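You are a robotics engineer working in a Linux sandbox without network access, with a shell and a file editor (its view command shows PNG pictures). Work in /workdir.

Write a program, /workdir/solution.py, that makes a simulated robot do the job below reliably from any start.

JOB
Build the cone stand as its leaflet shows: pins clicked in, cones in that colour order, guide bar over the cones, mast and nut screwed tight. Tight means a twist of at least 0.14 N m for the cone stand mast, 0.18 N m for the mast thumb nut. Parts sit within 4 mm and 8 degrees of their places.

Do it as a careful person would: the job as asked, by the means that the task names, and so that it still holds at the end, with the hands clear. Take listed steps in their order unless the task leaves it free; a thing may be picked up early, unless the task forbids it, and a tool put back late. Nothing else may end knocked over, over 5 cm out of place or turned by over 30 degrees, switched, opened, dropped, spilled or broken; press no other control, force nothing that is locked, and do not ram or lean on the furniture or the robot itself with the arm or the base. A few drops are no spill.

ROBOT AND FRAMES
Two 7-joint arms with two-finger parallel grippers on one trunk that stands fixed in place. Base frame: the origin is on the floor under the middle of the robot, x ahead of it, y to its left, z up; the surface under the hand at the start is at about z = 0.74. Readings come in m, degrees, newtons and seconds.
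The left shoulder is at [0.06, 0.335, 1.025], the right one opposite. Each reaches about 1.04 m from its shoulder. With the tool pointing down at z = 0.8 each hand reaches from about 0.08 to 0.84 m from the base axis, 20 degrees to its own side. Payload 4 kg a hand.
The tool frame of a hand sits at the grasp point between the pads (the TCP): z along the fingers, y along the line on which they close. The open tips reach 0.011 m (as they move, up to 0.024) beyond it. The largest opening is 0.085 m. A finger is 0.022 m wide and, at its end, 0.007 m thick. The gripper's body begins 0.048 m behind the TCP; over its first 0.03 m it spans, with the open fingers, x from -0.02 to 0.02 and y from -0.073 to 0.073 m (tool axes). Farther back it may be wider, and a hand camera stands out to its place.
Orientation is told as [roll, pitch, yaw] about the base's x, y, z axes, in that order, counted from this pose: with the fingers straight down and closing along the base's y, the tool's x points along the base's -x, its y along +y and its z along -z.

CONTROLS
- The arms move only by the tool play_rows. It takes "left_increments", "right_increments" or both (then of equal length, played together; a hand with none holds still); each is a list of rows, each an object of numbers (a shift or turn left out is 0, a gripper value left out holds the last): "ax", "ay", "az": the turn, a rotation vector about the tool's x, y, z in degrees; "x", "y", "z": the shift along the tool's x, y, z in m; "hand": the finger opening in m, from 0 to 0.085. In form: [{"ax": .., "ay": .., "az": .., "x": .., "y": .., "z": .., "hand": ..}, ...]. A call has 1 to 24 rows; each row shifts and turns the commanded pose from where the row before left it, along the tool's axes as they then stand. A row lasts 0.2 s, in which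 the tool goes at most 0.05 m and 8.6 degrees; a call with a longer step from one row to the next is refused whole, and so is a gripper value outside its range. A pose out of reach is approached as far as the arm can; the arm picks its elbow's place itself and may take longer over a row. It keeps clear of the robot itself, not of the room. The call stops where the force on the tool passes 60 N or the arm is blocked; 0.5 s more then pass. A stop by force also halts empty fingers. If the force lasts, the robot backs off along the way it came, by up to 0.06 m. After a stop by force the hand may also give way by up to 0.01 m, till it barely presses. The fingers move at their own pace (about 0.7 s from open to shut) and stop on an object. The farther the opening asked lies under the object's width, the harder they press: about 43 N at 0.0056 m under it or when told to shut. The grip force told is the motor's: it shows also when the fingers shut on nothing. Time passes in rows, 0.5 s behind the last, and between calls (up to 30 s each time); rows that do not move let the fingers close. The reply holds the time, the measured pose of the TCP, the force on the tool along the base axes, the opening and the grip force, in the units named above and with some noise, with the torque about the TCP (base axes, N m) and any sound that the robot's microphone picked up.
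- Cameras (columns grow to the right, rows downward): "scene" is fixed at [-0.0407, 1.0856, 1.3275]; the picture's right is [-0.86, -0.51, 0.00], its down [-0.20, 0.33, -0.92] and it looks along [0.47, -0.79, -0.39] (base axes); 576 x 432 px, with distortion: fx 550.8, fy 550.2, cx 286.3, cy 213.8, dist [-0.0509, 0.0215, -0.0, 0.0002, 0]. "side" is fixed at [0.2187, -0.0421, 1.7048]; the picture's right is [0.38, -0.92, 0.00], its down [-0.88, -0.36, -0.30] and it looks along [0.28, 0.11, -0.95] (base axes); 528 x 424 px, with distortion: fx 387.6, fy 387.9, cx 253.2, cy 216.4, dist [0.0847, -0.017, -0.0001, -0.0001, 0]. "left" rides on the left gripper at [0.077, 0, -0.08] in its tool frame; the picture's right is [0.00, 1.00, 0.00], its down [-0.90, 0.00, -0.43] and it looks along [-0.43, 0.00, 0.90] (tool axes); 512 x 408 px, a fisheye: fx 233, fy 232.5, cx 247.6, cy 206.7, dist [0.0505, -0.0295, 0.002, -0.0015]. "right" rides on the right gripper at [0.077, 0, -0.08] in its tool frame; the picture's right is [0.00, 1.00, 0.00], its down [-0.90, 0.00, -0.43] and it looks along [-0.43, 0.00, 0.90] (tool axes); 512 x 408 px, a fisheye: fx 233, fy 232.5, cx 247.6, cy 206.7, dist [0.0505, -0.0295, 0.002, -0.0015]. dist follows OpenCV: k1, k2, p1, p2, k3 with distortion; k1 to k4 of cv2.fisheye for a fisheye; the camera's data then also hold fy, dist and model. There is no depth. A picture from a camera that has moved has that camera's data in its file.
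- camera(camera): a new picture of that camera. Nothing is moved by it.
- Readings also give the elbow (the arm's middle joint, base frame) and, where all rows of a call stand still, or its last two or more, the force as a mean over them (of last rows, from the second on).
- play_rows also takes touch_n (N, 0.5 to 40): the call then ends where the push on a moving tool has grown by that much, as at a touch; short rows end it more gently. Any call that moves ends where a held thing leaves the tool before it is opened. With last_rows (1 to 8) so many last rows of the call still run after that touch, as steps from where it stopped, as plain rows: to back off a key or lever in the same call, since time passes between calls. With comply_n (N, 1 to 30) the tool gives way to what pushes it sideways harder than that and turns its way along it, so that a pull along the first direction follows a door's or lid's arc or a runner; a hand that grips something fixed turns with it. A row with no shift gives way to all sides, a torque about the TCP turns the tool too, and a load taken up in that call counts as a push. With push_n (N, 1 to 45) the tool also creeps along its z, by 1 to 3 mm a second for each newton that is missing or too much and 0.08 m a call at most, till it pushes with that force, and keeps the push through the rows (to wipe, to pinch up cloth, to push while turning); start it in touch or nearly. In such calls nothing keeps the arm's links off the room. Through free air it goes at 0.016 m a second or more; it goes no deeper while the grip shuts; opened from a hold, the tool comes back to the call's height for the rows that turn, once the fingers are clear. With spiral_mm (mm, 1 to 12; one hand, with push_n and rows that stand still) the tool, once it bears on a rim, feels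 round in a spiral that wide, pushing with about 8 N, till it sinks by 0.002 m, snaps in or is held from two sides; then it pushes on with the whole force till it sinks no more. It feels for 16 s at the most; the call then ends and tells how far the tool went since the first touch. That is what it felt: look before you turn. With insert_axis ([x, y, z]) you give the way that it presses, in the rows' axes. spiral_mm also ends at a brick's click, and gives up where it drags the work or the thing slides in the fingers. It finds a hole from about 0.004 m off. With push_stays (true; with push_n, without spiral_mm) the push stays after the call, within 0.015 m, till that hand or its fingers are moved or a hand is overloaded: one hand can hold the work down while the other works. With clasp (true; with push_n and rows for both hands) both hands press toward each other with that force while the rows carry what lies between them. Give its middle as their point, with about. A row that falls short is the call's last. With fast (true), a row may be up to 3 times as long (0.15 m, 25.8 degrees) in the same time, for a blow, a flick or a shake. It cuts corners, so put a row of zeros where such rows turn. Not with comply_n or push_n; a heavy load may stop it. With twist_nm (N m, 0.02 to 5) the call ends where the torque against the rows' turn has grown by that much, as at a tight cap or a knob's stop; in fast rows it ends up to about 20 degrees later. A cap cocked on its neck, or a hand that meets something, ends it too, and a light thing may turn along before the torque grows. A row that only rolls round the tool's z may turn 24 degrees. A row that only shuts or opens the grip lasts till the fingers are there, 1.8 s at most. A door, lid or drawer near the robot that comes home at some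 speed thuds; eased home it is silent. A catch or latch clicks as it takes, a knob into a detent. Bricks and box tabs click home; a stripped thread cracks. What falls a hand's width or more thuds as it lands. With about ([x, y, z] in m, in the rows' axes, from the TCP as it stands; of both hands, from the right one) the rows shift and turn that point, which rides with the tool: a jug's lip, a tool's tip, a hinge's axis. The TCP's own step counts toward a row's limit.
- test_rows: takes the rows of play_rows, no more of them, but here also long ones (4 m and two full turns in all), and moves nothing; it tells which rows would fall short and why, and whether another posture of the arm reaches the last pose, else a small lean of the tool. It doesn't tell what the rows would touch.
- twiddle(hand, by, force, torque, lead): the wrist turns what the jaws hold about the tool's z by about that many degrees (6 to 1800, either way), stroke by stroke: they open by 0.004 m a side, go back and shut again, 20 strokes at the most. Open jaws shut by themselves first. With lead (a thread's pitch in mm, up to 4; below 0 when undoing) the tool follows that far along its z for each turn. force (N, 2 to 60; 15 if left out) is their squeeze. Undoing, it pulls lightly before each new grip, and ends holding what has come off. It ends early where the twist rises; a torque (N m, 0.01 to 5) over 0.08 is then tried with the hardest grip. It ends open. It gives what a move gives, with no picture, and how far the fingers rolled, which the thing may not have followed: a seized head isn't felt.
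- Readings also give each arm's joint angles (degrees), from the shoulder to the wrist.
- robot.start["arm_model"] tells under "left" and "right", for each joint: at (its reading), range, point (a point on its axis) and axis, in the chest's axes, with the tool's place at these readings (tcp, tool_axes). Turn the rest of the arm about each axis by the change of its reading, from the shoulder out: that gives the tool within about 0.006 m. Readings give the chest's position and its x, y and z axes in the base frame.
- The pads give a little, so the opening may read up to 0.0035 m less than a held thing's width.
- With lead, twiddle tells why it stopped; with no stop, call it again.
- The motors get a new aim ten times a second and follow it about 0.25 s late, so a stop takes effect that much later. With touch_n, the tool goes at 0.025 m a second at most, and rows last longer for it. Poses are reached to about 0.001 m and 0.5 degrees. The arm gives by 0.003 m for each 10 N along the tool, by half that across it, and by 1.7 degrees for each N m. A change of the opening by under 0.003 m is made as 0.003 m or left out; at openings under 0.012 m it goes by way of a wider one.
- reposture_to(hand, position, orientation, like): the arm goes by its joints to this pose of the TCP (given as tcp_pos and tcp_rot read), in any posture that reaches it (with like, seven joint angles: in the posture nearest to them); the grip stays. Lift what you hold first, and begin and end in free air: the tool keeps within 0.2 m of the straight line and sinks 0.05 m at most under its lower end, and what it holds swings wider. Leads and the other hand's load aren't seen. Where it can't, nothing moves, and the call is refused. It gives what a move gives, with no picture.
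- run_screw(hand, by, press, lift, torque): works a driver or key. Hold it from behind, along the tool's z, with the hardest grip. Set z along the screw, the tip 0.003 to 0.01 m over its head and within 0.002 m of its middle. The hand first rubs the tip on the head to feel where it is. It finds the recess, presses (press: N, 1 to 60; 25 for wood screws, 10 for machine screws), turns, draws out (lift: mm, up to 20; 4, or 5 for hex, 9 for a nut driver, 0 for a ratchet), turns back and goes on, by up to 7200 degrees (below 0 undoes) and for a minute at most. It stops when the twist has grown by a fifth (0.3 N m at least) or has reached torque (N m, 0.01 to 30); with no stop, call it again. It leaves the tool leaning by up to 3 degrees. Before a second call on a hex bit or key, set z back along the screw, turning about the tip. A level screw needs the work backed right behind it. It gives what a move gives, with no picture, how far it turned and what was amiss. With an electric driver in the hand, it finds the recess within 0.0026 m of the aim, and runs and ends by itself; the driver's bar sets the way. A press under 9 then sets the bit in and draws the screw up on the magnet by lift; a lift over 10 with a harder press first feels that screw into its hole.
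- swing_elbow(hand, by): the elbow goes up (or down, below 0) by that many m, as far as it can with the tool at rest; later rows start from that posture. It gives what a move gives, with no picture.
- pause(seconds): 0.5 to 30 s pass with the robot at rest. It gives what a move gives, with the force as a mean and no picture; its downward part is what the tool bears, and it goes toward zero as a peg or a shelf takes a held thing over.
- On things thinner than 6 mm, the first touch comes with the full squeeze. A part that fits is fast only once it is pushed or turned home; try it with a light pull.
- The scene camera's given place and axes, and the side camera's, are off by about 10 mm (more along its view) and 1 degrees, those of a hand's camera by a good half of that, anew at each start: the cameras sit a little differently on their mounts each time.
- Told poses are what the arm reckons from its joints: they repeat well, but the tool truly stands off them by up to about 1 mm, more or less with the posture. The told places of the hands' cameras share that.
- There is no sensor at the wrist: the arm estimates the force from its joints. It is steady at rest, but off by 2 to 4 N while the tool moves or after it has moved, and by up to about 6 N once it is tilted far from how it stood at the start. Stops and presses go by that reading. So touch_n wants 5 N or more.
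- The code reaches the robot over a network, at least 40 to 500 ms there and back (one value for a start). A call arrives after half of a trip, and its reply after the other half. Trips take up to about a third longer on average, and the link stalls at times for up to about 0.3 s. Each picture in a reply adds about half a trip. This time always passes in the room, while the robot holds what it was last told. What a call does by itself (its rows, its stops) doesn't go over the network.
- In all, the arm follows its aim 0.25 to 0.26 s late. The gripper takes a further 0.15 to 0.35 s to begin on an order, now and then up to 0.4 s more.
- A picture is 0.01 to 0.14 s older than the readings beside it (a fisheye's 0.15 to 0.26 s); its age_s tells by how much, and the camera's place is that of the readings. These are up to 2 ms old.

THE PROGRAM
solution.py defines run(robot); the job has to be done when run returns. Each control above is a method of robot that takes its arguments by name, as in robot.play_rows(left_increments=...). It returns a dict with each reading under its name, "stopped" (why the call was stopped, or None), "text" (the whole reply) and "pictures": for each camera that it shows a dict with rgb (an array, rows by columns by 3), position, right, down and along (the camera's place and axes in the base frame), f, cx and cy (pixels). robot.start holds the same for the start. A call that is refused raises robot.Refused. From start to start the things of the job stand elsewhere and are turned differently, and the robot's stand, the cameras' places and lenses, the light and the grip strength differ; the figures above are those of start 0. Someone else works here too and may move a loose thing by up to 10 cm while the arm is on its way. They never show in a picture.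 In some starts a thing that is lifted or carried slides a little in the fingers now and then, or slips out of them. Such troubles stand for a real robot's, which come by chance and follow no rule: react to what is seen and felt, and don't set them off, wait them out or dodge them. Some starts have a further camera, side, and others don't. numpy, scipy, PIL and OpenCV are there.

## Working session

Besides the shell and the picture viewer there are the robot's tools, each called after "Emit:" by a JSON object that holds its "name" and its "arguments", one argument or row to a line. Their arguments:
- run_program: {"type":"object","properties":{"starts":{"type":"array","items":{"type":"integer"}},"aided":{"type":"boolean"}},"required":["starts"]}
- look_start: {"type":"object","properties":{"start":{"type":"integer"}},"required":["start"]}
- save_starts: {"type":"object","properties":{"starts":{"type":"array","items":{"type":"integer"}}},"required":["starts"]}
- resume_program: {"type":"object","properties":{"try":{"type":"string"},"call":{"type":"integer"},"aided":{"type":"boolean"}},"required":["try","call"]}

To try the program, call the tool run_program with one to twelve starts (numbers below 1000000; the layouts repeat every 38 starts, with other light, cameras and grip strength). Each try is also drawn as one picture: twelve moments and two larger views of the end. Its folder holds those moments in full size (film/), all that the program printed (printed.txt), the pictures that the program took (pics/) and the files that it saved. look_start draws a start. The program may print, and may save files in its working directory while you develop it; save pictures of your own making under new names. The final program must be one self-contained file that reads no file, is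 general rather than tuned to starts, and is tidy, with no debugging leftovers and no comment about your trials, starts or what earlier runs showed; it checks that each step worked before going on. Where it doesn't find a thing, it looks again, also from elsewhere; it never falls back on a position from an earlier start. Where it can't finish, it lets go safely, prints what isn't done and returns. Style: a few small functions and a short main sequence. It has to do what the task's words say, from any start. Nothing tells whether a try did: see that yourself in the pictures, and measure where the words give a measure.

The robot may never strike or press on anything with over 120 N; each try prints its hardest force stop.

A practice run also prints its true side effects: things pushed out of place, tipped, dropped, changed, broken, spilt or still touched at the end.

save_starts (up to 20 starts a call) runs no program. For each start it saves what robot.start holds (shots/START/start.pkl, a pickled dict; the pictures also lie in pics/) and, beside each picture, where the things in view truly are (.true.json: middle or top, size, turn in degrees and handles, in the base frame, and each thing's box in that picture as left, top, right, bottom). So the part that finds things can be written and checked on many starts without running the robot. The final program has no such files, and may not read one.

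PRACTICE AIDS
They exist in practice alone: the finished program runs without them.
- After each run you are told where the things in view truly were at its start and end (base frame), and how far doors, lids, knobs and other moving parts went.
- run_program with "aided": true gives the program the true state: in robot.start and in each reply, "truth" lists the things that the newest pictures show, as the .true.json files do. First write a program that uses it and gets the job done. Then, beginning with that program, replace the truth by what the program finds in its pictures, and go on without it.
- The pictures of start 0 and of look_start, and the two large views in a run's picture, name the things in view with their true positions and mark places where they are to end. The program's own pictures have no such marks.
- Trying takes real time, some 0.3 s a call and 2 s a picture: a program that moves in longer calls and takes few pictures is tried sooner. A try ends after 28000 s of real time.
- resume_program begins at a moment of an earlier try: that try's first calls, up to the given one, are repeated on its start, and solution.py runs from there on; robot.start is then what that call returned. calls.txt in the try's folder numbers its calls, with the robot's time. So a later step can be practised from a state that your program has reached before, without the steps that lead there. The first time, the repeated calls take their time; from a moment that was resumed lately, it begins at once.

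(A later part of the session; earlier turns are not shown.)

```bash
cd /workdir && cat src/30_hand.py src/40_eyes.py
```

```text
# ---------------------------------------------------------------- the hands

PAD = 0.012  # from the TCP to the middle of the pad ends
UPPER_ARM, FOREARM, HAND_LENGTH = 0.4208, 0.3143, 0.3095 + PAD
PAD_BALLS = 20

# How a hand holds a part: where the pad ends are from its foot (forward, left, up), the hand's lean
# while the part is upright, the part's width, and the hand's heading less the part's, if that matters.
Hold = namedtuple("Hold", "offset lean width turn")


def tool_axes(poses):
    return axes(poses[..., 3], poses[..., 4]) * [1, -1, -1]


def hand_balls(opening):
    """Balls (x, y, z, radius) in the tool's axes that fill the hand; the pads come first."""
    gap = 500 * opening
    rods = [((x, side * (gap + 5), 6), (x, side * (gap + 5), -22), 5) for side in (-1, 1) for x in (-6, 6)]
    links = [(gap + 14, -34), (gap + 26, -40), (53 + gap / 4, -76), (32, -100), (14, -80), (gap + 14, -34)]
    rods += [((x, side * a[0], a[1]), (x, side * b[0], b[1]), 10)
             for side in (-1, 1) for x in (-9, 9) for a, b in zip(links, links[1:])]
    rods += [((0, -22, z), (0, 22, z), 19) for z in (-80, -100)]
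    rods += [((0, 0, -130), (0, 0, -160), 41), ((0, 0, -190), (0, 0, -330), 47)]
    rods += [((-52, -8, z), (-52, 8, z), 17) for z in (-124, -146)]
    rods += [((77, 0, -113), (84, 0, -116), 19), ((70, 0, -122), (40, 0, -134), 14)]
    rods += [((x, -36, -171), (x, 36, -171), 17) for x in (50, 68)]
    return np.array([[*point, radius] for a, b, radius in rods for point in spaced(a, b, 1.4 * radius)]) / 1000


def row(shift=(0, 0, 0), turn=(0, 0, 0)):
    return dict(zip(("x", "y", "z", "ax", "ay", "az"), np.round([*shift, *turn], 6).tolist()))


class Hand:
    def __init__(self, robot, name):
        self.robot, self.name = robot, name
        self.side = 1 if name == "left" else -1
        self.shoulder = np.array([0.06, 0.335 * self.side, 1.025])
        self.rest = np.array([0.43, 0.53 * self.side, 1.09, 0, 0])
        self.held, self.hold, self.mount = None, None, np.zeros(6)
        self.read(robot.start)

    def read(self, reply):
        self.reply = reply
        self.axes = Rotation.from_euler("xyz", reply[self.name + "_tcp_rot"], degrees=True).as_matrix() * [-1, 1, -1]
        self.tcp = np.array(reply[self.name + "_tcp_pos"])
        self.force = np.array(reply[self.name + "_contact_force"])
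        self.opening = reply[self.name + "_grip_width"]
        self.joints = reply[self.name + "_joint angles"]
        heading = np.degrees(np.arctan2(self.axes[0, 1], -self.axes[1, 1]))
        wound = self.bearing(self.tcp) - self.side * self.joints[6]
        lean = np.degrees(np.arctan2(self.axes[2, 0], -self.axes[2, 2]))
        self.pose = np.r_[self.tcp + PAD * self.axes[:, 2], heading + 360 * round((wound - heading) / 360), lean]
        if self.held:
            turn, tilt = self.hold.turn or 0, lean - self.hold.lean
            foot = self.pose[:3] - axes(heading, tilt) @ self.hold.offset
            self.held.pose = np.r_[foot, heading - turn, tilt * np.cos(np.radians(turn))]

    def take(self, thing, hold):
        """Notes how the thing, where it is now, lies in the shut fingers."""
        tilt = thing.pose[4] * np.cos(np.radians(thing.pose[3] - self.pose[3]))
        offset = (self.pose[:3] - thing.pose[:3]) @ axes(self.pose[3], tilt) * [1, 0, 1]
        self.held, self.hold = thing, hold._replace(offset=offset, lean=self.pose[4] - tilt)
        thing.seat, thing.held = None, True
        self.read(self.reply)

    def bearing(self, points):
        return np.degrees(np.arctan2(points[..., 1] - self.shoulder[1], points[..., 0] - self.shoulder[0]))

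    def strain(self, poses):
        """How near the arm, elbow up, comes to the end of its reach or of a joint, or to standing upright; 1 is the end."""
        tool = tool_axes(poses)
        wrist = poses[..., :3] - HAND_LENGTH * tool[..., 2]
        length = np.linalg.norm(wrist - self.shoulder, axis=-1)
        slope = np.degrees(np.arcsin((wrist[..., 2] - self.shoulder[2]) / length))
        upper, fore = (np.degrees(np.arccos(np.clip((length ** 2 + a ** 2 - b ** 2) / (2 * length * a), -1, 1)))
                       for a, b in ((UPPER_ARM, FOREARM), (FOREARM, UPPER_ARM)))
        seen = np.swapaxes(axes(self.bearing(wrist), slope - fore), -1, -2) @ tool
        swivel, bend, roll = np.degrees([np.arctan2(seen[..., 1, 2], -seen[..., 2, 2]),
                                         np.arccos(np.clip(seen[..., 0, 2], -1, 1)),
                                         np.arctan2(seen[..., 0, 1], seen[..., 0, 0])])
        roll = roll + 360 * np.round((poses[..., 3] - self.bearing(wrist) - roll) / 360)
        return np.max([abs(length - 0.498) / 0.218, (slope + upper - 30) / 52,
                       abs(swivel) / 130, abs(bend - 64) / 48, abs(roll) / 166], axis=0)

    def play(self, rows, **options):
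        """Plays the rows and tells why they were stopped, if so."""
        for first in range(0, len(rows), 24):
            self.read(self.robot.play_rows(**{self.name + "_increments": rows[first:first + 24]}, **options))
            stopped = self.reply["stopped"]
            if self.held and (self.opening < self.hold.width / 2 or "left the tool" in (stopped or "")):
                thing = self.let_go()
                thing.lost = True
                raise Setback(f"the {thing.kind} slipped out of the fingers")
            if stopped:
                return stopped
        return None

    def move(self, *poses, step=0.04, **options):
        rows, last, tcp, tool = [], self.pose, self.tcp, self.axes
        for pose in poses:
            count = int(max(np.linalg.norm(pose[:3] - last[:3]) / step, np.linalg.norm(pose[3:] - last[3:]) / 7.8)) + 1
            for between in np.linspace(last, pose, count + 1)[1:]:
                new_tool = tool_axes(between)
                new_tcp = between[:3] - PAD * new_tool[:, 2]
                rows.append(row((new_tcp - tcp) @ tool, Rotation.from_matrix(tool.T @ new_tool).as_rotvec(degrees=True)))
                tcp, tool = new_tcp, new_tool
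            last = pose
        return self.play(rows, **options)

    def go(self, *poses, within=0.003):
        """Moves through free air and makes sure that the hand arrives."""
        for _ in range(3):
            stopped = self.move(*poses)
            off, turned = np.linalg.norm(self.pose[:3] - poses[-1][:3]), abs(self.pose[3:] - poses[-1][3:]).max()
            if stopped or off > 0.015 or turned > 5:
                note("HELD UP", stopped, self.pose, poses[-1], self.joints, [l for l in self.reply['text'].splitlines() if 'reach' in l])  # dev
                raise Setback(f"the {self.name} hand was held up on its way")
            if off < within and turned < 1000 * within:
                return
            poses = poses[-1:]

    def shift(self, *shifts, **options):
        return self.play([row(np.array(shift) @ self.axes) for shift in shifts], **options)

    def lower(self, pose, touch=7):
        """Goes down to the pose till it touches something, and tells how far above it the hand is."""
        stopped = self.move(pose, step=0.005, touch_n=touch)
        left = self.pose[2] - pose[2]
        if left > 0.0015 and not stopped:
            self.shift(UP[:3] * left)
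        return left

    def let_go(self):
        thing, self.held = self.held, None
        thing.held = False
        return thing

    def grip(self, opening):
        self.play([{"hand": float(opening)}])

    def twisted(self):
        """Whether the shoulder or the wrist has flipped, or the elbow has swung far out of the arm's upright plane."""
        plane = axes(self.bearing(self.pose[:3] - HAND_LENGTH * self.axes[:, 2]))
        aside = (self.reply[self.name + "_elbow"] - self.shoulder) @ plane[:, 1]
        return min(self.joints[1], self.joints[5]) < 0 or abs(aside) > 0.12

    def untwist(self):
        """At the resting pose, brings the arm into its plain posture."""
        aside = -self.side * float(self.bearing(self.rest))
        try:
            self.read(self.robot.reposture_to(hand=self.name, position=(self.rest + PAD * UP)[:3].tolist(),
                                              orientation=[0, 0, 180], like=[aside, 15, 0, 80, 0, 85, -aside]))
        except self.robot.Refused:
            self.read(self.robot.swing_elbow(hand=self.name, by=0.3))


# ---------------------------------------------------------------- seeing

# The colour of each kind against the table, in logarithms: red over green, green over blue, least and most brightness.
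TINTS = {"base": (0.6, 0.05, -1.1, -0.2), "print": (0.6, 0.05, -2, -0.7), "block": (0.31, 0.38, -1.0, -0.2),
         "orange": (0.62, 0.7, -1.3, 0), "teal": (-0.76, 0, -1.3, 0), "pink": (0.44, -0.14, -0.6, 0.2),
         "nut": (0.25, 0.7, -1.4, 0.4), "pin": (0.02, 0.01, 0.22, 9), "bar": (0, -0.05, -9, -0.8),
         "holder": (0, -0.04, -9, -1.2), "mast": (0, -0.04, -9, -1.2)}
CELL = 0.004
GRID = np.mgrid[0.15:1.1:CELL, -0.6:0.6:CELL].transpose(1, 2, 0)
HIDDEN = 9.0


def tinted(thing):
    """The slabs of a thing that have its colour."""
    return thing.slabs[:1] if thing.kind in (*COLOURS, "mast") else thing.slabs


def sample(image, pixels, outside=0.0, how=cv2.INTER_LINEAR):
    pixels = pixels.astype(np.float32).reshape(len(pixels), -1, 2)
    return cv2.remap(image, pixels, None, how, borderValue=outside)


def mounted(seen, mount):
    """Points in a camera's told axes, put right by the turn and shift by which it truly sits off."""
    return seen + np.cross(mount[..., :3], seen) + mount[..., 3:]


class View:
    """A picture from a hand's camera, with its colours measured against the table around them."""

    def __init__(self, hand, picture):
        self.picture, self.name, self.mount = picture, hand.name, hand.mount
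        self.axes = np.array([picture["right"], picture["down"], picture["along"]]).T
        balls = hand_balls(hand.opening)
        balls = balls[(balls[:, 0] < 0.03) & (balls[:, 2] > -0.105)]
        self.fingers = hand.pose[:3] + balls[:, :3] @ hand.axes.T, balls[:, 3]
        red, green, blue = np.log(cv2.GaussianBlur(picture["rgb"].astype(np.float32), (0, 0), 0.6) + 6).transpose(2, 0, 1)
        self.colours, self.plain = self.balanced(np.dstack([red - green, green - blue, (red + green + blue) / 3]))

    def blind(self):
        """The pixels that show the fingers or nothing."""
        picture, centres = self.picture, self.seen(self.fingers[0])
        blind = np.ones(picture["rgb"].shape[:2], np.uint8)
        cv2.circle(blind, (int(picture["cx"]), int(picture["cy"])), int(1.06 * picture["f"]), 0, -1)
        for pixel, size in zip(self.pixels(centres), self.fingers[1] / np.linalg.norm(centres, axis=1)):
            cv2.circle(blind, pixel.astype(int), int(1.3 * picture["f"] * size + 2), 1, -1)
        return blind

    def balanced(self, colours):
        """The colours less that of the table nearby, and the pixels that look like bare table."""
        grid = np.mgrid[0.25:0.9:0.01, -0.4:0.4:0.01, TABLE:1].transpose(1, 2, 3, 0).reshape(-1, 3)
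        pixels, blind = self.pixels(self.seen(grid)), self.blind()
        table = sample(colours, pixels)[sample(blind, pixels, 1) == 0]
        colours = colours - np.median(table[table[:, 2] >= np.median(table[:, 2])], axis=0)
        usual = np.zeros_like(colours)
        for darker in (0.8, 0.2):
            plain = (np.hypot(*colours.transpose(2, 0, 1)[:2]) < 0.1) & ((usual - colours)[..., 2] < darker) & (blind == 0)
            sums = cv2.GaussianBlur(np.dstack([colours * plain[..., None], plain]).astype(np.float32), (0, 0), 14)
            usual = sums[..., :3] / (sums[..., 3:] + 0.02)
        return colours - usual, plain

    def seen(self, points):
        return mounted((points - self.picture["position"]) @ self.axes, self.mount)

    def pixels(self, seen):
        picture, aside = self.picture, np.linalg.norm(seen[..., :2], axis=-1, keepdims=True) + 1e-9
        angle = np.minimum(np.arctan2(aside, seen[..., 2:]), 1.5)
        bent = angle * np.polyval([*picture["dist"][3::-1], 1], angle ** 2)
        return seen[..., :2] / aside * bent * (picture["f"], picture["fy"]) + (picture["cx"], picture["cy"])

    def cover(self, things):
        """For each pixel, how high the known thing is that it shows, and that thing's number, from 1."""
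        cover = np.zeros((*self.colours.shape[:2], 2), np.float32)
        lines = []
        for number, thing in enumerate(things, 1):
            for slab in thing.slabs:
                points = thing.world(rings(slab, 0.02, 0.01 if thing.kind == "leaflet" else 0.003, 16))
                lines += zip(points[..., 2].mean(1), [number] * len(points), self.pixels(self.seen(points)))
        for height, number, line in sorted(lines, key=lambda line: line[0]):
            cv2.fillPoly(cover, [np.round(8 * line).astype(np.int32)], (height, number), shift=3)
        cover[self.blind() > 0] = HIDDEN, 0
        return cover


def likeness(colours, kind):
    """How much colours look like this kind of thing: 1 for its own, 0 for that of the table."""
    red, blue, least, most = TINTS[kind]

    def off(colours):
        shade = colours[..., 2] - np.clip(colours[..., 2], least, most)
        return np.sqrt((colours[..., 0] - red) ** 2 + (colours[..., 1] - blue) ** 2 + (0.6 * shade) ** 2)

    return np.maximum(1 - off(colours) / off(np.zeros(3)), 0).astype(np.float32)


def overhead(layers, height):
    """A map of a measure at this height; it is high only where all pictures that see the place agree."""
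    count, total, squares = 0.5, 0, 1e-6
    for view, measure, cover in layers:
        pixels = view.pixels(view.seen(np.dstack([GRID, np.full(GRID.shape[:2], height)])))
        visible = sample(cover, pixels, HIDDEN, cv2.INTER_NEAREST) < height - 0.003
        values = visible * sample(measure, pixels)
        count, total, squares = count + visible, total + values, squares + values ** 2
    return (total / count * (total ** 2 / squares / count) ** 1.5).astype(np.float32)


def table_top(views):
    """The cells of the grid that lie on the table."""
    plain = overhead([(view, view.plain.astype(np.float32), view.blind()) for view in views], TABLE) > 0.3
    _, patches = cv2.connectedComponents(cv2.erode(plain.astype(np.uint8), np.ones((5, 5))))
    largest = patches == np.bincount(patches[patches > 0], minlength=2).argmax()
    return cv2.fillConvexPoly(np.zeros(plain.shape), cv2.convexHull(cv2.findNonZero(largest.astype(np.uint8))), 1)


def search(kind, views, things, attitudes, table):
    """The (score, pose) at which a thing of this kind, at one of these (z, lean), best explains the pictures."""
    layers = [(view, likeness(view.colours, kind), view.cover(things)[..., 0]) for view in views]
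    best = (-1, None)
    for z, lean in attitudes:
        model = Thing(kind, (0, 0, z, 0, lean))
        model.slabs = tinted(model)
        heights = model.world(np.c_[model.slabs[:, :2], model.slabs[:, 4:6].mean(1)])[:2, 2]
        maps = [overhead(layers, height) for height in heights]
        half = int(np.hypot(*model.world(model.skin()).T[:2]).max() / CELL) + 4
        cells = np.mgrid[-half:half + 1, -half:half + 1, :1].transpose(1, 2, 3, 0)[:, :, 0] * CELL
        for heading in range(0, 360, 3) if lean or model.slabs[:, 2:4].any() else [0]:
            model.pose[3] = heading
            distances = np.array([model.distance(cells + height * UP[:3]) for height in heights])
            inside, around = distances < CELL / 2, (distances > 0.005) & (distances < 0.014)
            kernels = inside / inside.sum() - 1.2 * around / around.sum()
            score = table * sum(cv2.filter2D(level, -1, kernel) for level, kernel in zip(maps, kernels))
            if score.max() > best[0]:
                best = score.max(), np.r_[GRID[np.unravel_index(score.argmax(), score.shape)], z, heading, lean]
    return best


def silhouette(thing, eye):
    """Points of a thing's outline as seen from the eye, each with its tangent and outward way, in its own frame."""
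    eye, up, pieces = thing.local(eye), UP[:3], []
    for slab in tinted(thing):
        z0, z1, r0, r1 = slab[4:]
        core, ways = rim(slab, 0.005, 40)
        low, high = core + r0 * ways + z0 * up, core + r1 * ways + z1 * up
        facing = ((eye - low) * (ways + up * (r0 - r1) / (z1 - z0))).sum(1) > 0
        for points, shown, out in ((low, eye[2] < z0, -up), (high, eye[2] > z1, up)):
            pieces.append(np.stack([points, np.cross(up, ways), ways + out], 1)[facing != shown])
        for i in [] if slab[2:4].any() else np.flatnonzero(facing != np.roll(facing, 1)):
            pieces.append(np.stack(np.broadcast_arrays(spaced(low[i], high[i], 0.003), high[i] - low[i], ways[i]), 1))
    return np.concatenate(pieces)


def edges(view, cover, thing, number, reach):
    """Looks for the thing's outline within so many pixels of where it should be.

    Gives the visible points of the outline, and for each the normal of the plane through the camera
    in which the edge was found, and how sure that edge is.
    """
    outline = silhouette(thing, view.picture["position"])
    points, focal = thing.world(outline[:, 0]), view.picture["f"]
    rays = view.seen(points)
    tangents, outwards = (view.seen(points + outline[:, i] @ axes(*thing.pose[3:]).T) - rays for i in (1, 2))
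    rays /= np.linalg.norm(rays, axis=1, keepdims=True)
    normals = np.cross(tangents, rays)
    normals *= (np.sign((normals * outwards).sum(1)) / (np.linalg.norm(normals, axis=1) + 1e-12))[:, None]
    steps = np.arange(-reach - 2, reach + 2.1, 0.5)
    pixels = view.pixels(rays[:, None] + steps[:, None] / focal * normals[:, None])
    height, shown = sample(cover, pixels[:, len(steps) // 2 + 5], (HIDDEN, 0), cv2.INTER_NEAREST)[:, 0].T
    visible = (shown != number) & (height < points[:, 2] + 0.003)
    colours = sample(view.colours, pixels)
    like = likeness(colours, thing.kind)
    strength = np.linalg.norm((colours[:, 5:-3] - colours[:, 3:-5]) * (1, 1, 0.5), axis=-1)
    sure = np.maximum(like[:, :-8] - like[:, 8:], 0)
    peaks = (strength >= np.roll(strength, 1, 1)) & (strength >= np.roll(strength, -1, 1))
    merit = (peaks * sure * np.sqrt(strength) * np.exp(-(steps[4:-4] / reach) ** 2 / 2))[:, 1:-1]
    row, best = np.arange(len(points)), merit.argmax(1)
    before, peak, after = (strength[row, best + i] for i in range(3))
    offsets = steps[best + 5] + np.clip(0.25 * (after - before) / (2 * peak - before - after + 1e-6), -0.25, 0.25)
    sure = np.minimum(sure[row, best + 1] / 0.4, 1) * (merit[row, best] > 0)
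    return outline[visible, 0], (focal * normals - offsets[:, None] * rays)[visible], sure[visible]


def freedom(thing):
    """How far each part of a thing's pose may be off before it is seen."""
    return (0.004, 0.004, 0.002, 5, 3) if thing.kind in LYING and thing.lying() else (0.003, 0.003, 1e-6, 2, 1e-4)


def adjust(subjects, views, things, reaches=(8, 5, 3, 2), mounts=()):
    """Fits the subjects' poses, and any camera mounts given, to their outlines in the pictures.

    Tells for each subject how many points of its outline were in sight, and what share of them was found.
    """
    things = subjects + [thing for thing in things if thing not in subjects]
    start = np.concatenate([thing.pose for thing in subjects] + list(mounts))
    start[5 * len(subjects):] = 0
    spread = np.concatenate([freedom(thing) for thing in subjects] + [[0.012] * 3 + [0.005, 0.005, 0.015]] * len(mounts))
    for reach in reaches:
        found = []
        for view in views:
            cover = view.cover(things)
            found += [(i, view, *edges(view, cover, thing, i + 1, reach)) for i, thing in enumerate(subjects)]
        counts = [len(entry[2]) for entry in found]
        owner = np.repeat([entry[0] for entry in found], counts)
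        local, planes, sure = (np.concatenate([entry[i] for entry in found]) for i in (2, 3, 4))
        eyes, eye_axes, side = (np.repeat([get(entry[1]) for entry in found], counts, axis=0) for get in (
            lambda view: view.picture["position"], lambda view: view.axes, lambda view: view.name == "right"))

        def misses(pose_step=0, mount_step=0):
            poses = (np.array([thing.pose for thing in subjects]) + pose_step)[owner]
            points = poses[:, :3] + np.einsum("nij,nj->ni", axes(poses[:, 3], poses[:, 4]), local)
            seen = mounted(np.einsum("ni,nij->nj", points - eyes, eye_axes),
                           np.repeat([entry[1].mount for entry in found], counts, axis=0) + mount_step)
            return (planes * seen).sum(1) / np.linalg.norm(seen, axis=1)

        slopes, miss = np.zeros((len(owner), len(start))), misses()
        for i, step in enumerate(1e-5 * np.eye(5)):
            slopes[np.arange(len(owner)), 5 * owner + i] = (misses(pose_step=step) - miss) / 1e-5
        for i, step in enumerate(1e-5 * np.eye(6) if mounts else []):
            slopes[np.arange(len(owner)), 5 * len(subjects) + 6 * side + i] = (misses(mount_step=step) - miss) / 1e-5
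        now, change = np.concatenate([thing.pose for thing in subjects] + list(mounts)), np.zeros(len(start))
        for scale in reach * np.array([1, 0.5, 0.3, 0.25]):
            weighted = slopes.T * sure / (1 + ((miss + slopes @ change) / scale) ** 2)
            change = np.linalg.solve(weighted @ slopes + np.diag(spread ** -2.0), (start - now) / spread ** 2 - weighted @ miss)
        for values, step in zip([thing.pose for thing in subjects] + list(mounts),
                                np.split(change, np.cumsum([5] * len(subjects) + [6] * len(mounts)))):
            values += step
    counts = np.bincount(owner, minlength=len(subjects))
    agree = sure / (1 + (miss + slopes @ change) ** 4)
    return counts, np.bincount(owner, agree, len(subjects)) / np.maximum(counts, 1)
```

```bash
cd /workdir && cat src/45_scene.py src/50_plan.py
```

```text
def glance(views, points, measure):
    """The mean of a measure of the colours that the pictures show at each of the points."""
    total, count = 0, 1e-6
    for view in views:
        pixels = view.pixels(view.seen(points))
        visible = sample(view.blind(), pixels, 1)[:, 0] == 0
        total, count = total + visible * measure(sample(view.colours, pixels)[:, 0]), count + visible
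    return total / count


class Scene:
    """What is known of the things on the table."""

    def __init__(self, robot, hands):
        self.robot, self.mounts = robot, [hand.mount for hand in hands]
        self.things = [Thing(kind) for kind in ("base", "block", "leaflet", *COLOURS, *["holder"] * 3, "bar", "nut")]
        self.base, self.block, self.leaflet = self.things[:3]
        self.things += [Thing(kind, seat=(self.block, seat)) for kind, seats in BLOCK_SEATS.items() for seat in seats]
        self.table, self.cone_order = 0, None

    def look(self, hand, label=None):
        hand.play([{}])
        reply = self.robot.camera(camera=hand.name)
        record(self, hand, reply, label)  # dev
        return View(hand, reply["pictures"][hand.name])

    def known(self, but=None):
        return [thing for thing in self.things if thing is not but and not thing.root().lost]

    def loose(self):
        return [thing for thing in self.known(but=self.leaflet) if not thing.seat and not thing.held]

    def fitted(self, kind):
        return next(thing for thing in self.things if thing.kind == kind and thing.root() is self.base)

    def next_part(self, kind):
        """The part of this kind to fit next: one that stands rather than one that has fallen, and the nearest."""
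        return min((thing for thing in self.known() if thing.kind == kind and thing.root() is not self.base),
                   key=lambda thing: thing.lying() + np.linalg.norm(thing.pose[:2] - self.base.pose[:2] * [0.6, 1]))

    def settle(self):
        for thing in self.things:
            if thing.seat:
                thing.pose = thing.seat[0].place(*thing.seat[1])

    def candidate(self, kind, views, attitudes):
        """The pose of the likeliest thing of this kind that isn't known yet; None if the pictures show none."""
        known, tried = self.known(), []
        for _ in range(4):
            score, pose = search(kind, views, known + [thing for *_, thing in tried], attitudes, self.table)
            thing = Thing(kind, pose)
            _, (share,) = adjust([thing], views, known, (10, 6, 4, 3, 2), self.mounts if not known else ())
            tried.append((score * share, thing))
            note("   candidate", kind, round(score, 2), round(share, 2), thing.pose)  # dev
            if share > 0.5 and score > 0.12:
                break
        merit, thing = max(tried, key=lambda entry: entry[0])
        return thing.pose if merit > 0.04 else None

    def read_leaflet(self, views):
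        pose = self.candidate("print", views, [(TABLE, LEAFLET_LEAN)])
        if pose is None:
            return None
        spots = Thing("print", pose).world(np.array(DRAWN_CONES))
        like = {colour: glance(views, spots, lambda colours: likeness(colours, colour)) for colour in COLOURS}
        note("   order", like)  # dev
        self.cone_order = max(permutations(COLOURS), key=lambda order: sum(like[colour][i] for i, colour in enumerate(order)))
        return pose * [1, 1, 1, 1, 0]

    def right_way_round(self, thing, views):
        """Tells the ends of the base by its holes and those of the block by the mast's dark foot."""
        marks = np.array([(*hole, 0.016) for hole in (MAST_HOLE, *PIN_HOLES)] if thing is self.base else [(0.07, 0, 0.04)])
        light = [glance(views, thing.world(marks * [way, way, 1]), lambda colours: colours[:, 2]).mean() for way in (1, -1)]
        note("   ends", thing.kind, light)  # dev
        thing.pose[3] += 180 * (light[1] < light[0])

    def locate(self, thing, views):
        attitudes = [(TABLE, 0)]
        if thing.home is not None and thing.kind in LYING:
            z, lean = LYING[thing.kind]
            attitudes = attitudes * (thing.kind not in BLOCK_SEATS) + [(TABLE + z, lean)]
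        pose = self.read_leaflet(views) if thing is self.leaflet else self.candidate(thing.kind, views, attitudes)
        if pose is None:
            return
        before, thing.pose, thing.lost = thing.pose, pose, False
        if thing in (self.base, self.block) and thing.home is None:
            self.right_way_round(thing, views)
        elif thing in (self.base, self.block):
            thing.pose[3] = before[3] + (pose[3] - before[3] + 90) % 180 - 90
        self.settle()
        for found in self.known():
            found.home = found.pose.copy() if found.home is None else found.home

    def take_stock(self, views):
        """Finds whatever is not where it was, and tells what couldn't be found."""
        self.table, loose = np.maximum(self.table, table_top(views)), self.loose()
        if loose:
            for thing, count, share in zip(loose, *adjust(loose, views, self.known(), (3, 2))):
                thing.lost = share < 0.3
                if share < 0.5: note("   stock", thing.kind, count, share)  # dev
        for thing in self.things:
            if thing.lost and not thing.seat:
                self.locate(thing, views)
        return [thing for thing in self.things if thing.lost and not thing.seat]

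    def calibrate(self, views):
        adjust(self.loose(), views, self.known(), (4, 3, 2, 2), self.mounts)
        self.settle()

    def measure_fallen(self, thing, views):
        """Fits a fallen thing either way round, and keeps the way that suits the pictures better."""
        middle = thing.world(UP[:3] * thing.height / 2)
        other = Thing(thing.kind, np.r_[2 * middle[:2] - thing.pose[:2], thing.pose[2], thing.pose[3] + 180, thing.pose[4]])
        shares = [adjust([way], views, self.known(but=thing), (6, 4, 3, 2, 2))[1][0] for way in (thing, other)]
        note("   fallen", thing.kind, shares, thing.pose, other.pose)  # dev
        if shares[1] > shares[0]:
            thing.pose = other.pose

    def confirm(self, view, target):
        """Measures the target anew from close by, and tells what isn't where it was."""
        near = [thing for thing in self.loose() if np.linalg.norm(thing.pose[:3] - view.picture["position"]) < 0.42]
        before = [thing.pose.copy() for thing in near]
        counts, shares = adjust(near, [view], self.known(), (5, 3, 2)) if near else ([], [])
        for thing, pose, count, share in zip(near, before, counts, shares):
            thing.lost = count > 30 and share < 0.15
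            if thing is target or (share < 0.35 and count > 20): note("   see", thing.kind, thing is target, count, round(share, 2), (thing.pose - pose) * [1e3, 1e3, 1e3, 1, 1], error(thing))  # dev
            if thing is not target or count < 15 or share < 0.3:
                thing.pose = pose
        self.settle()
        return [thing for thing in near if thing.lost]


# ---------------------------------------------------------------- planning

TRAVEL = 0.87  # height of the fingertips over all loose parts
SLACK = 0.018  # how much wider than a part the jaws open


def clearance(poses, balls, things):
    """Least distance from the balls, carried along to each pose, to the things."""
    centres = poses[..., None, :3] + balls[:, :3] @ np.swapaxes(tool_axes(poses), -1, -2)
    least = np.full(poses.shape[:-1], 0.06)
    for thing in things:
        span = 0.11 + 2 * abs(thing.slabs[:, :4]).max() + thing.height * thing.lying()
        near = (centres[..., 2] - balls[:, 3] < thing.top() + 0.06) & (abs(centres[..., :2] - thing.pose[:2]).max(-1) < span)
        distances = np.ones(near.shape)
        distances[near] = thing.distance(centres[near])
        least = np.minimum(least, (distances - balls[:, 3]).min(-1))
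    return least


def laden_balls(pose, opening, thing):
    """Balls that fill a hand at this pose and cover the thing that it carries, if any."""
    load = thing.world(thing.skin()) if thing else np.zeros((0, 3))
    return np.r_[hand_balls(opening), np.c_[(load - pose[:3]) @ tool_axes(pose), np.full(len(load), 0.002)]]


def crowding(clear):
    return (np.maximum(0.04 - clear, 0) / 0.12) ** 2


def waypoints(hand, ends):
    """Poses within the arm's reach by way of which it might go from one end to the other."""
    random = np.random.default_rng(0)
    poses = [end + UP * rise for end in ends for rise in (0.02, 0.04, 0.08, 0.13, 0.2, 0.26)]
    poses += [end + np.r_[random.uniform([-0.2, -0.15, 0], [0.06, 0.15, 0.25]) * spread, 0, 0]
              for end in ends for spread in [0.4, 1, 1] * 20]
    poses += [np.r_[hand.shoulder[:2] * [1, 0.6] + [ahead, 0], 1.1, end[3], end[4] * share]
              for end in ends for ahead in (0.36, 0.5) for share in (0, 1)]
    return np.array(poses)[hand.strain(np.array(poses)) < 1]


def route(hand, start, goal, balls, things):
    """Poses that lead to the goal, short and well clear of the things; None if there is no way."""
    nodes, things = np.r_[[start, goal], waypoints(hand, (start, goal))], [*things, TABLE_TOP]
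    room = clearance(nodes, balls, things)
    least, usable = min(0.008, room[:2].min() - 0.002), (room > 0.01) | (np.arange(len(nodes)) < 2)
    nodes, room = nodes[usable], room[usable]
    lengths = np.linalg.norm((nodes[:, None] - nodes) * [1, 1, 1, 0.002, 0.003], axis=-1)
    guesses = lengths + 0.05 + 3 * (crowding(room[:, None]) + crowding(room))
    costs = np.full(lengths.shape, np.nan)
    for tries in range(300):
        total, before = dijkstra(np.where(np.isnan(costs), guesses * (1 + tries / 40), costs), indices=0,
                                 return_predecessors=True)
        if total[1] > 1000:
            break
        path = [1]
        while path[0] != 0:
            path.insert(0, before[path[0]])
        legs = [(a, b) for a, b in zip(path, path[1:]) if np.isnan(costs[a, b])]
        if not legs:
            return nodes[path[1:]]
        for a, b in legs:
            poses = np.linspace(nodes[a], nodes[b], int(lengths[a, b] / 0.012) + 3)[1:-1]
            clear = clearance(poses, balls, things)
            blocked = clear.min() < least or hand.strain(poses).max() > max(hand.strain(nodes[a]), 1) + 0.01
            costs[a, b] = 1000 * blocked + lengths[a, b] + 0.05 + crowding(clear).sum()
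            if blocked:
                like = np.exp(-(lengths[a][:, None] ** 2 + lengths[b] ** 2) / 0.1 ** 2)
                guesses += 0.15 * like
    return None


def pad_corner(lean):
    """How far the lowest corner of a leaning pad lies under the middle of its end."""
    return 0.011 * (abs(np.cos(np.radians(lean))) + abs(np.sin(np.radians(lean))))


def hold_at(width, low, lean, turn=None):
    return Hold(np.array([0, 0, low + pad_corner(lean)]), lean, width, turn)


def hand_pose(pose, hold, heading):
    """Where a hand with this hold and heading is while the part has the given pose."""
    tilt = pose[4] * np.cos(np.radians(pose[3] - heading))
    x, y, z = pose[:3] + axes(heading, tilt) @ hold.offset
    return np.array([x, y, max(z, TABLE + 0.001 + pad_corner(hold.lean + tilt)), heading, hold.lean + tilt])


def over(thing, pose):
    """How far a hand at this pose has to rise to be clear of the thing between its fingers."""
    return thing.top() + pad_corner(pose[4]) + 0.01 - pose[2]


def rate_headings(hand, thing, hold, rise, things):
    """Headings at which the hand can hold the thing and rise from there, each with a cost."""
    if hold.turn is not None:
        headings = (thing.pose[3] + hold.turn) % 360 + np.array([-360, 0])
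    elif thing.lying():
        headings = thing.pose[3] % 180 + np.array([-360, -180, 0, 180])
    else:
        headings = np.arange(-240, 241, 10.0)
    poses = np.array([hand_pose(thing.pose, hold, heading) for heading in headings])
    rise = max(rise, over(thing, poses[0]))
    columns = poses[:, None] + spaced(0, rise, 0.02)[:, None] * UP
    strain = hand.strain(columns).max(1)
    usable = (strain < 1) & (-52 < poses[:, 4]) & (poses[:, 4] < 70)
    columns, balls = columns[usable], hand_balls(hold.width + SLACK)
    clear = np.min([clearance(columns, balls, things), clearance(columns, balls[PAD_BALLS:], [thing]) + 0.01,
                    clearance(columns, balls[PAD_BALLS:], [TABLE_TOP]) * 2], axis=(0, 2))
    costs = np.where(clear > 0.004, (np.maximum(0.025 - clear, 0) / 0.008) ** 2 + 1.5 * strain[usable] ** 8, np.inf)
    return headings[usable], costs


def plan_transfer(hands, thing, goal, rise, things, tried=()):
    """The best (cost, hand, hold, heading at the thing) to take a thing to the goal; cost inf if there is none."""
    others = [other for other in things if other is not thing]
    width, lows, leans = GRIPS[thing.kind]
    plans = [(np.inf, None, None, None)]
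    for lean, lean_cost in (STEEP_LEANS if thing.lying() else leans).items():
        for rank, low in enumerate(lows):
            for hand in hands:
                fixed = lean_cost + 1.5 * rank + 3 * tried.count((hand, lean))
                for turn in (0, 180) if thing.kind == "bar" else (None,):
                    if fixed > plans[0][0]:
                        continue
                    hold = hold_at(width, low, lean, turn)
                    takes, take_costs = rate_headings(hand, thing, hold, 0.04, others)
                    puts, put_costs = rate_headings(hand, Thing(thing.kind, goal), hold, rise, others)
                    costs = fixed + take_costs[:, None] + put_costs + abs(takes[:, None] - puts) / 200
                    if costs.size and costs.min() < plans[0][0]:
                        i, j = np.unravel_index(costs.argmin(), costs.shape)
                        start, end = hand_pose(thing.pose, hold, takes[i]), hand_pose(goal, hold, puts[j])
                        balls = laden_balls(start, width, thing)
                        if route(hand, start + 0.04 * UP, end + rise * UP, balls, others) is not None:
                            plans.insert(0, (costs.min(), hand, hold, takes[i]))
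    return plans[0]


def free_spots(thing, attitude, things):
    """Poses with this (z, heading, lean) at empty places among the kit's parts, the roomiest and handiest first."""
    hull = cv2.convexHull(np.array([other.home[:2] for other in things if other.kind != "leaflet"], np.float32))
    skin = Thing(thing.kind, (0, 0, *attitude)).world(thing.skin())
    corners = skin[np.r_[skin.argmin(0)[:2], skin.argmax(0)[:2]], :2]
    spots = np.array([(x, y, 0, 0, 0) for x in np.arange(0.3, 0.9, 0.02) for y in np.arange(-0.5, 0.5, 0.02)
                      if all(cv2.pointPolygonTest(hull, (x + dx, y + dy), True) > -0.04 for dx, dy in corners)])
    room = clearance(spots, np.c_[skin * [1, -1, -1], np.zeros(len(skin))], [other for other in things if other is not thing])
    chosen = []
    for i in np.argsort(np.linalg.norm(spots[:, :2] - (0.55, 0), axis=1) - 4 * room):
        if room[i] > 0.02 and all(np.linalg.norm(spots[i, :2] - spot[:2]) > 0.055 for spot in chosen):
            chosen.append(spots[i] + (0, 0, *attitude))
    return chosen


def plan_relay(hands, thing, goal, rise, things, tried=()):
    """The best (cost, spot, plan to there) to take a thing to the goal by way of a spot on the table.

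    A fallen thing may be stood up there, or only be turned so that it can be stood up next.
    """
    stands = thing.kind not in BLOCK_SEATS
    spots = free_spots(thing, (TABLE, goal[3], 0), things)[:14] if stands else []
    if thing.lying():
        z, lean = LYING[thing.kind]
        spots += [spot for heading in range(0, 360, 45) for spot in free_spots(thing, (TABLE + z, heading, lean), things)[:5]]
    others, best = [other for other in things if other is not thing], (np.inf, None, None)
    for spot in spots:
        there = Thing(thing.kind, spot)
        ahead = (np.r_[spot[:2], TABLE, 0, 0], 0.06) if stands and there.lying() else (goal, rise)
        onward = plan_transfer(hands, there, *ahead, others)[0] + 15 * (stands and there.lying())
        if onward + 1 < best[0]:
            first = plan_transfer(hands, thing, spot, 0.06, things, tried)
            best = min(best, (first[0] + onward, spot, first[1:]), key=lambda relay: relay[0])
    return best
```

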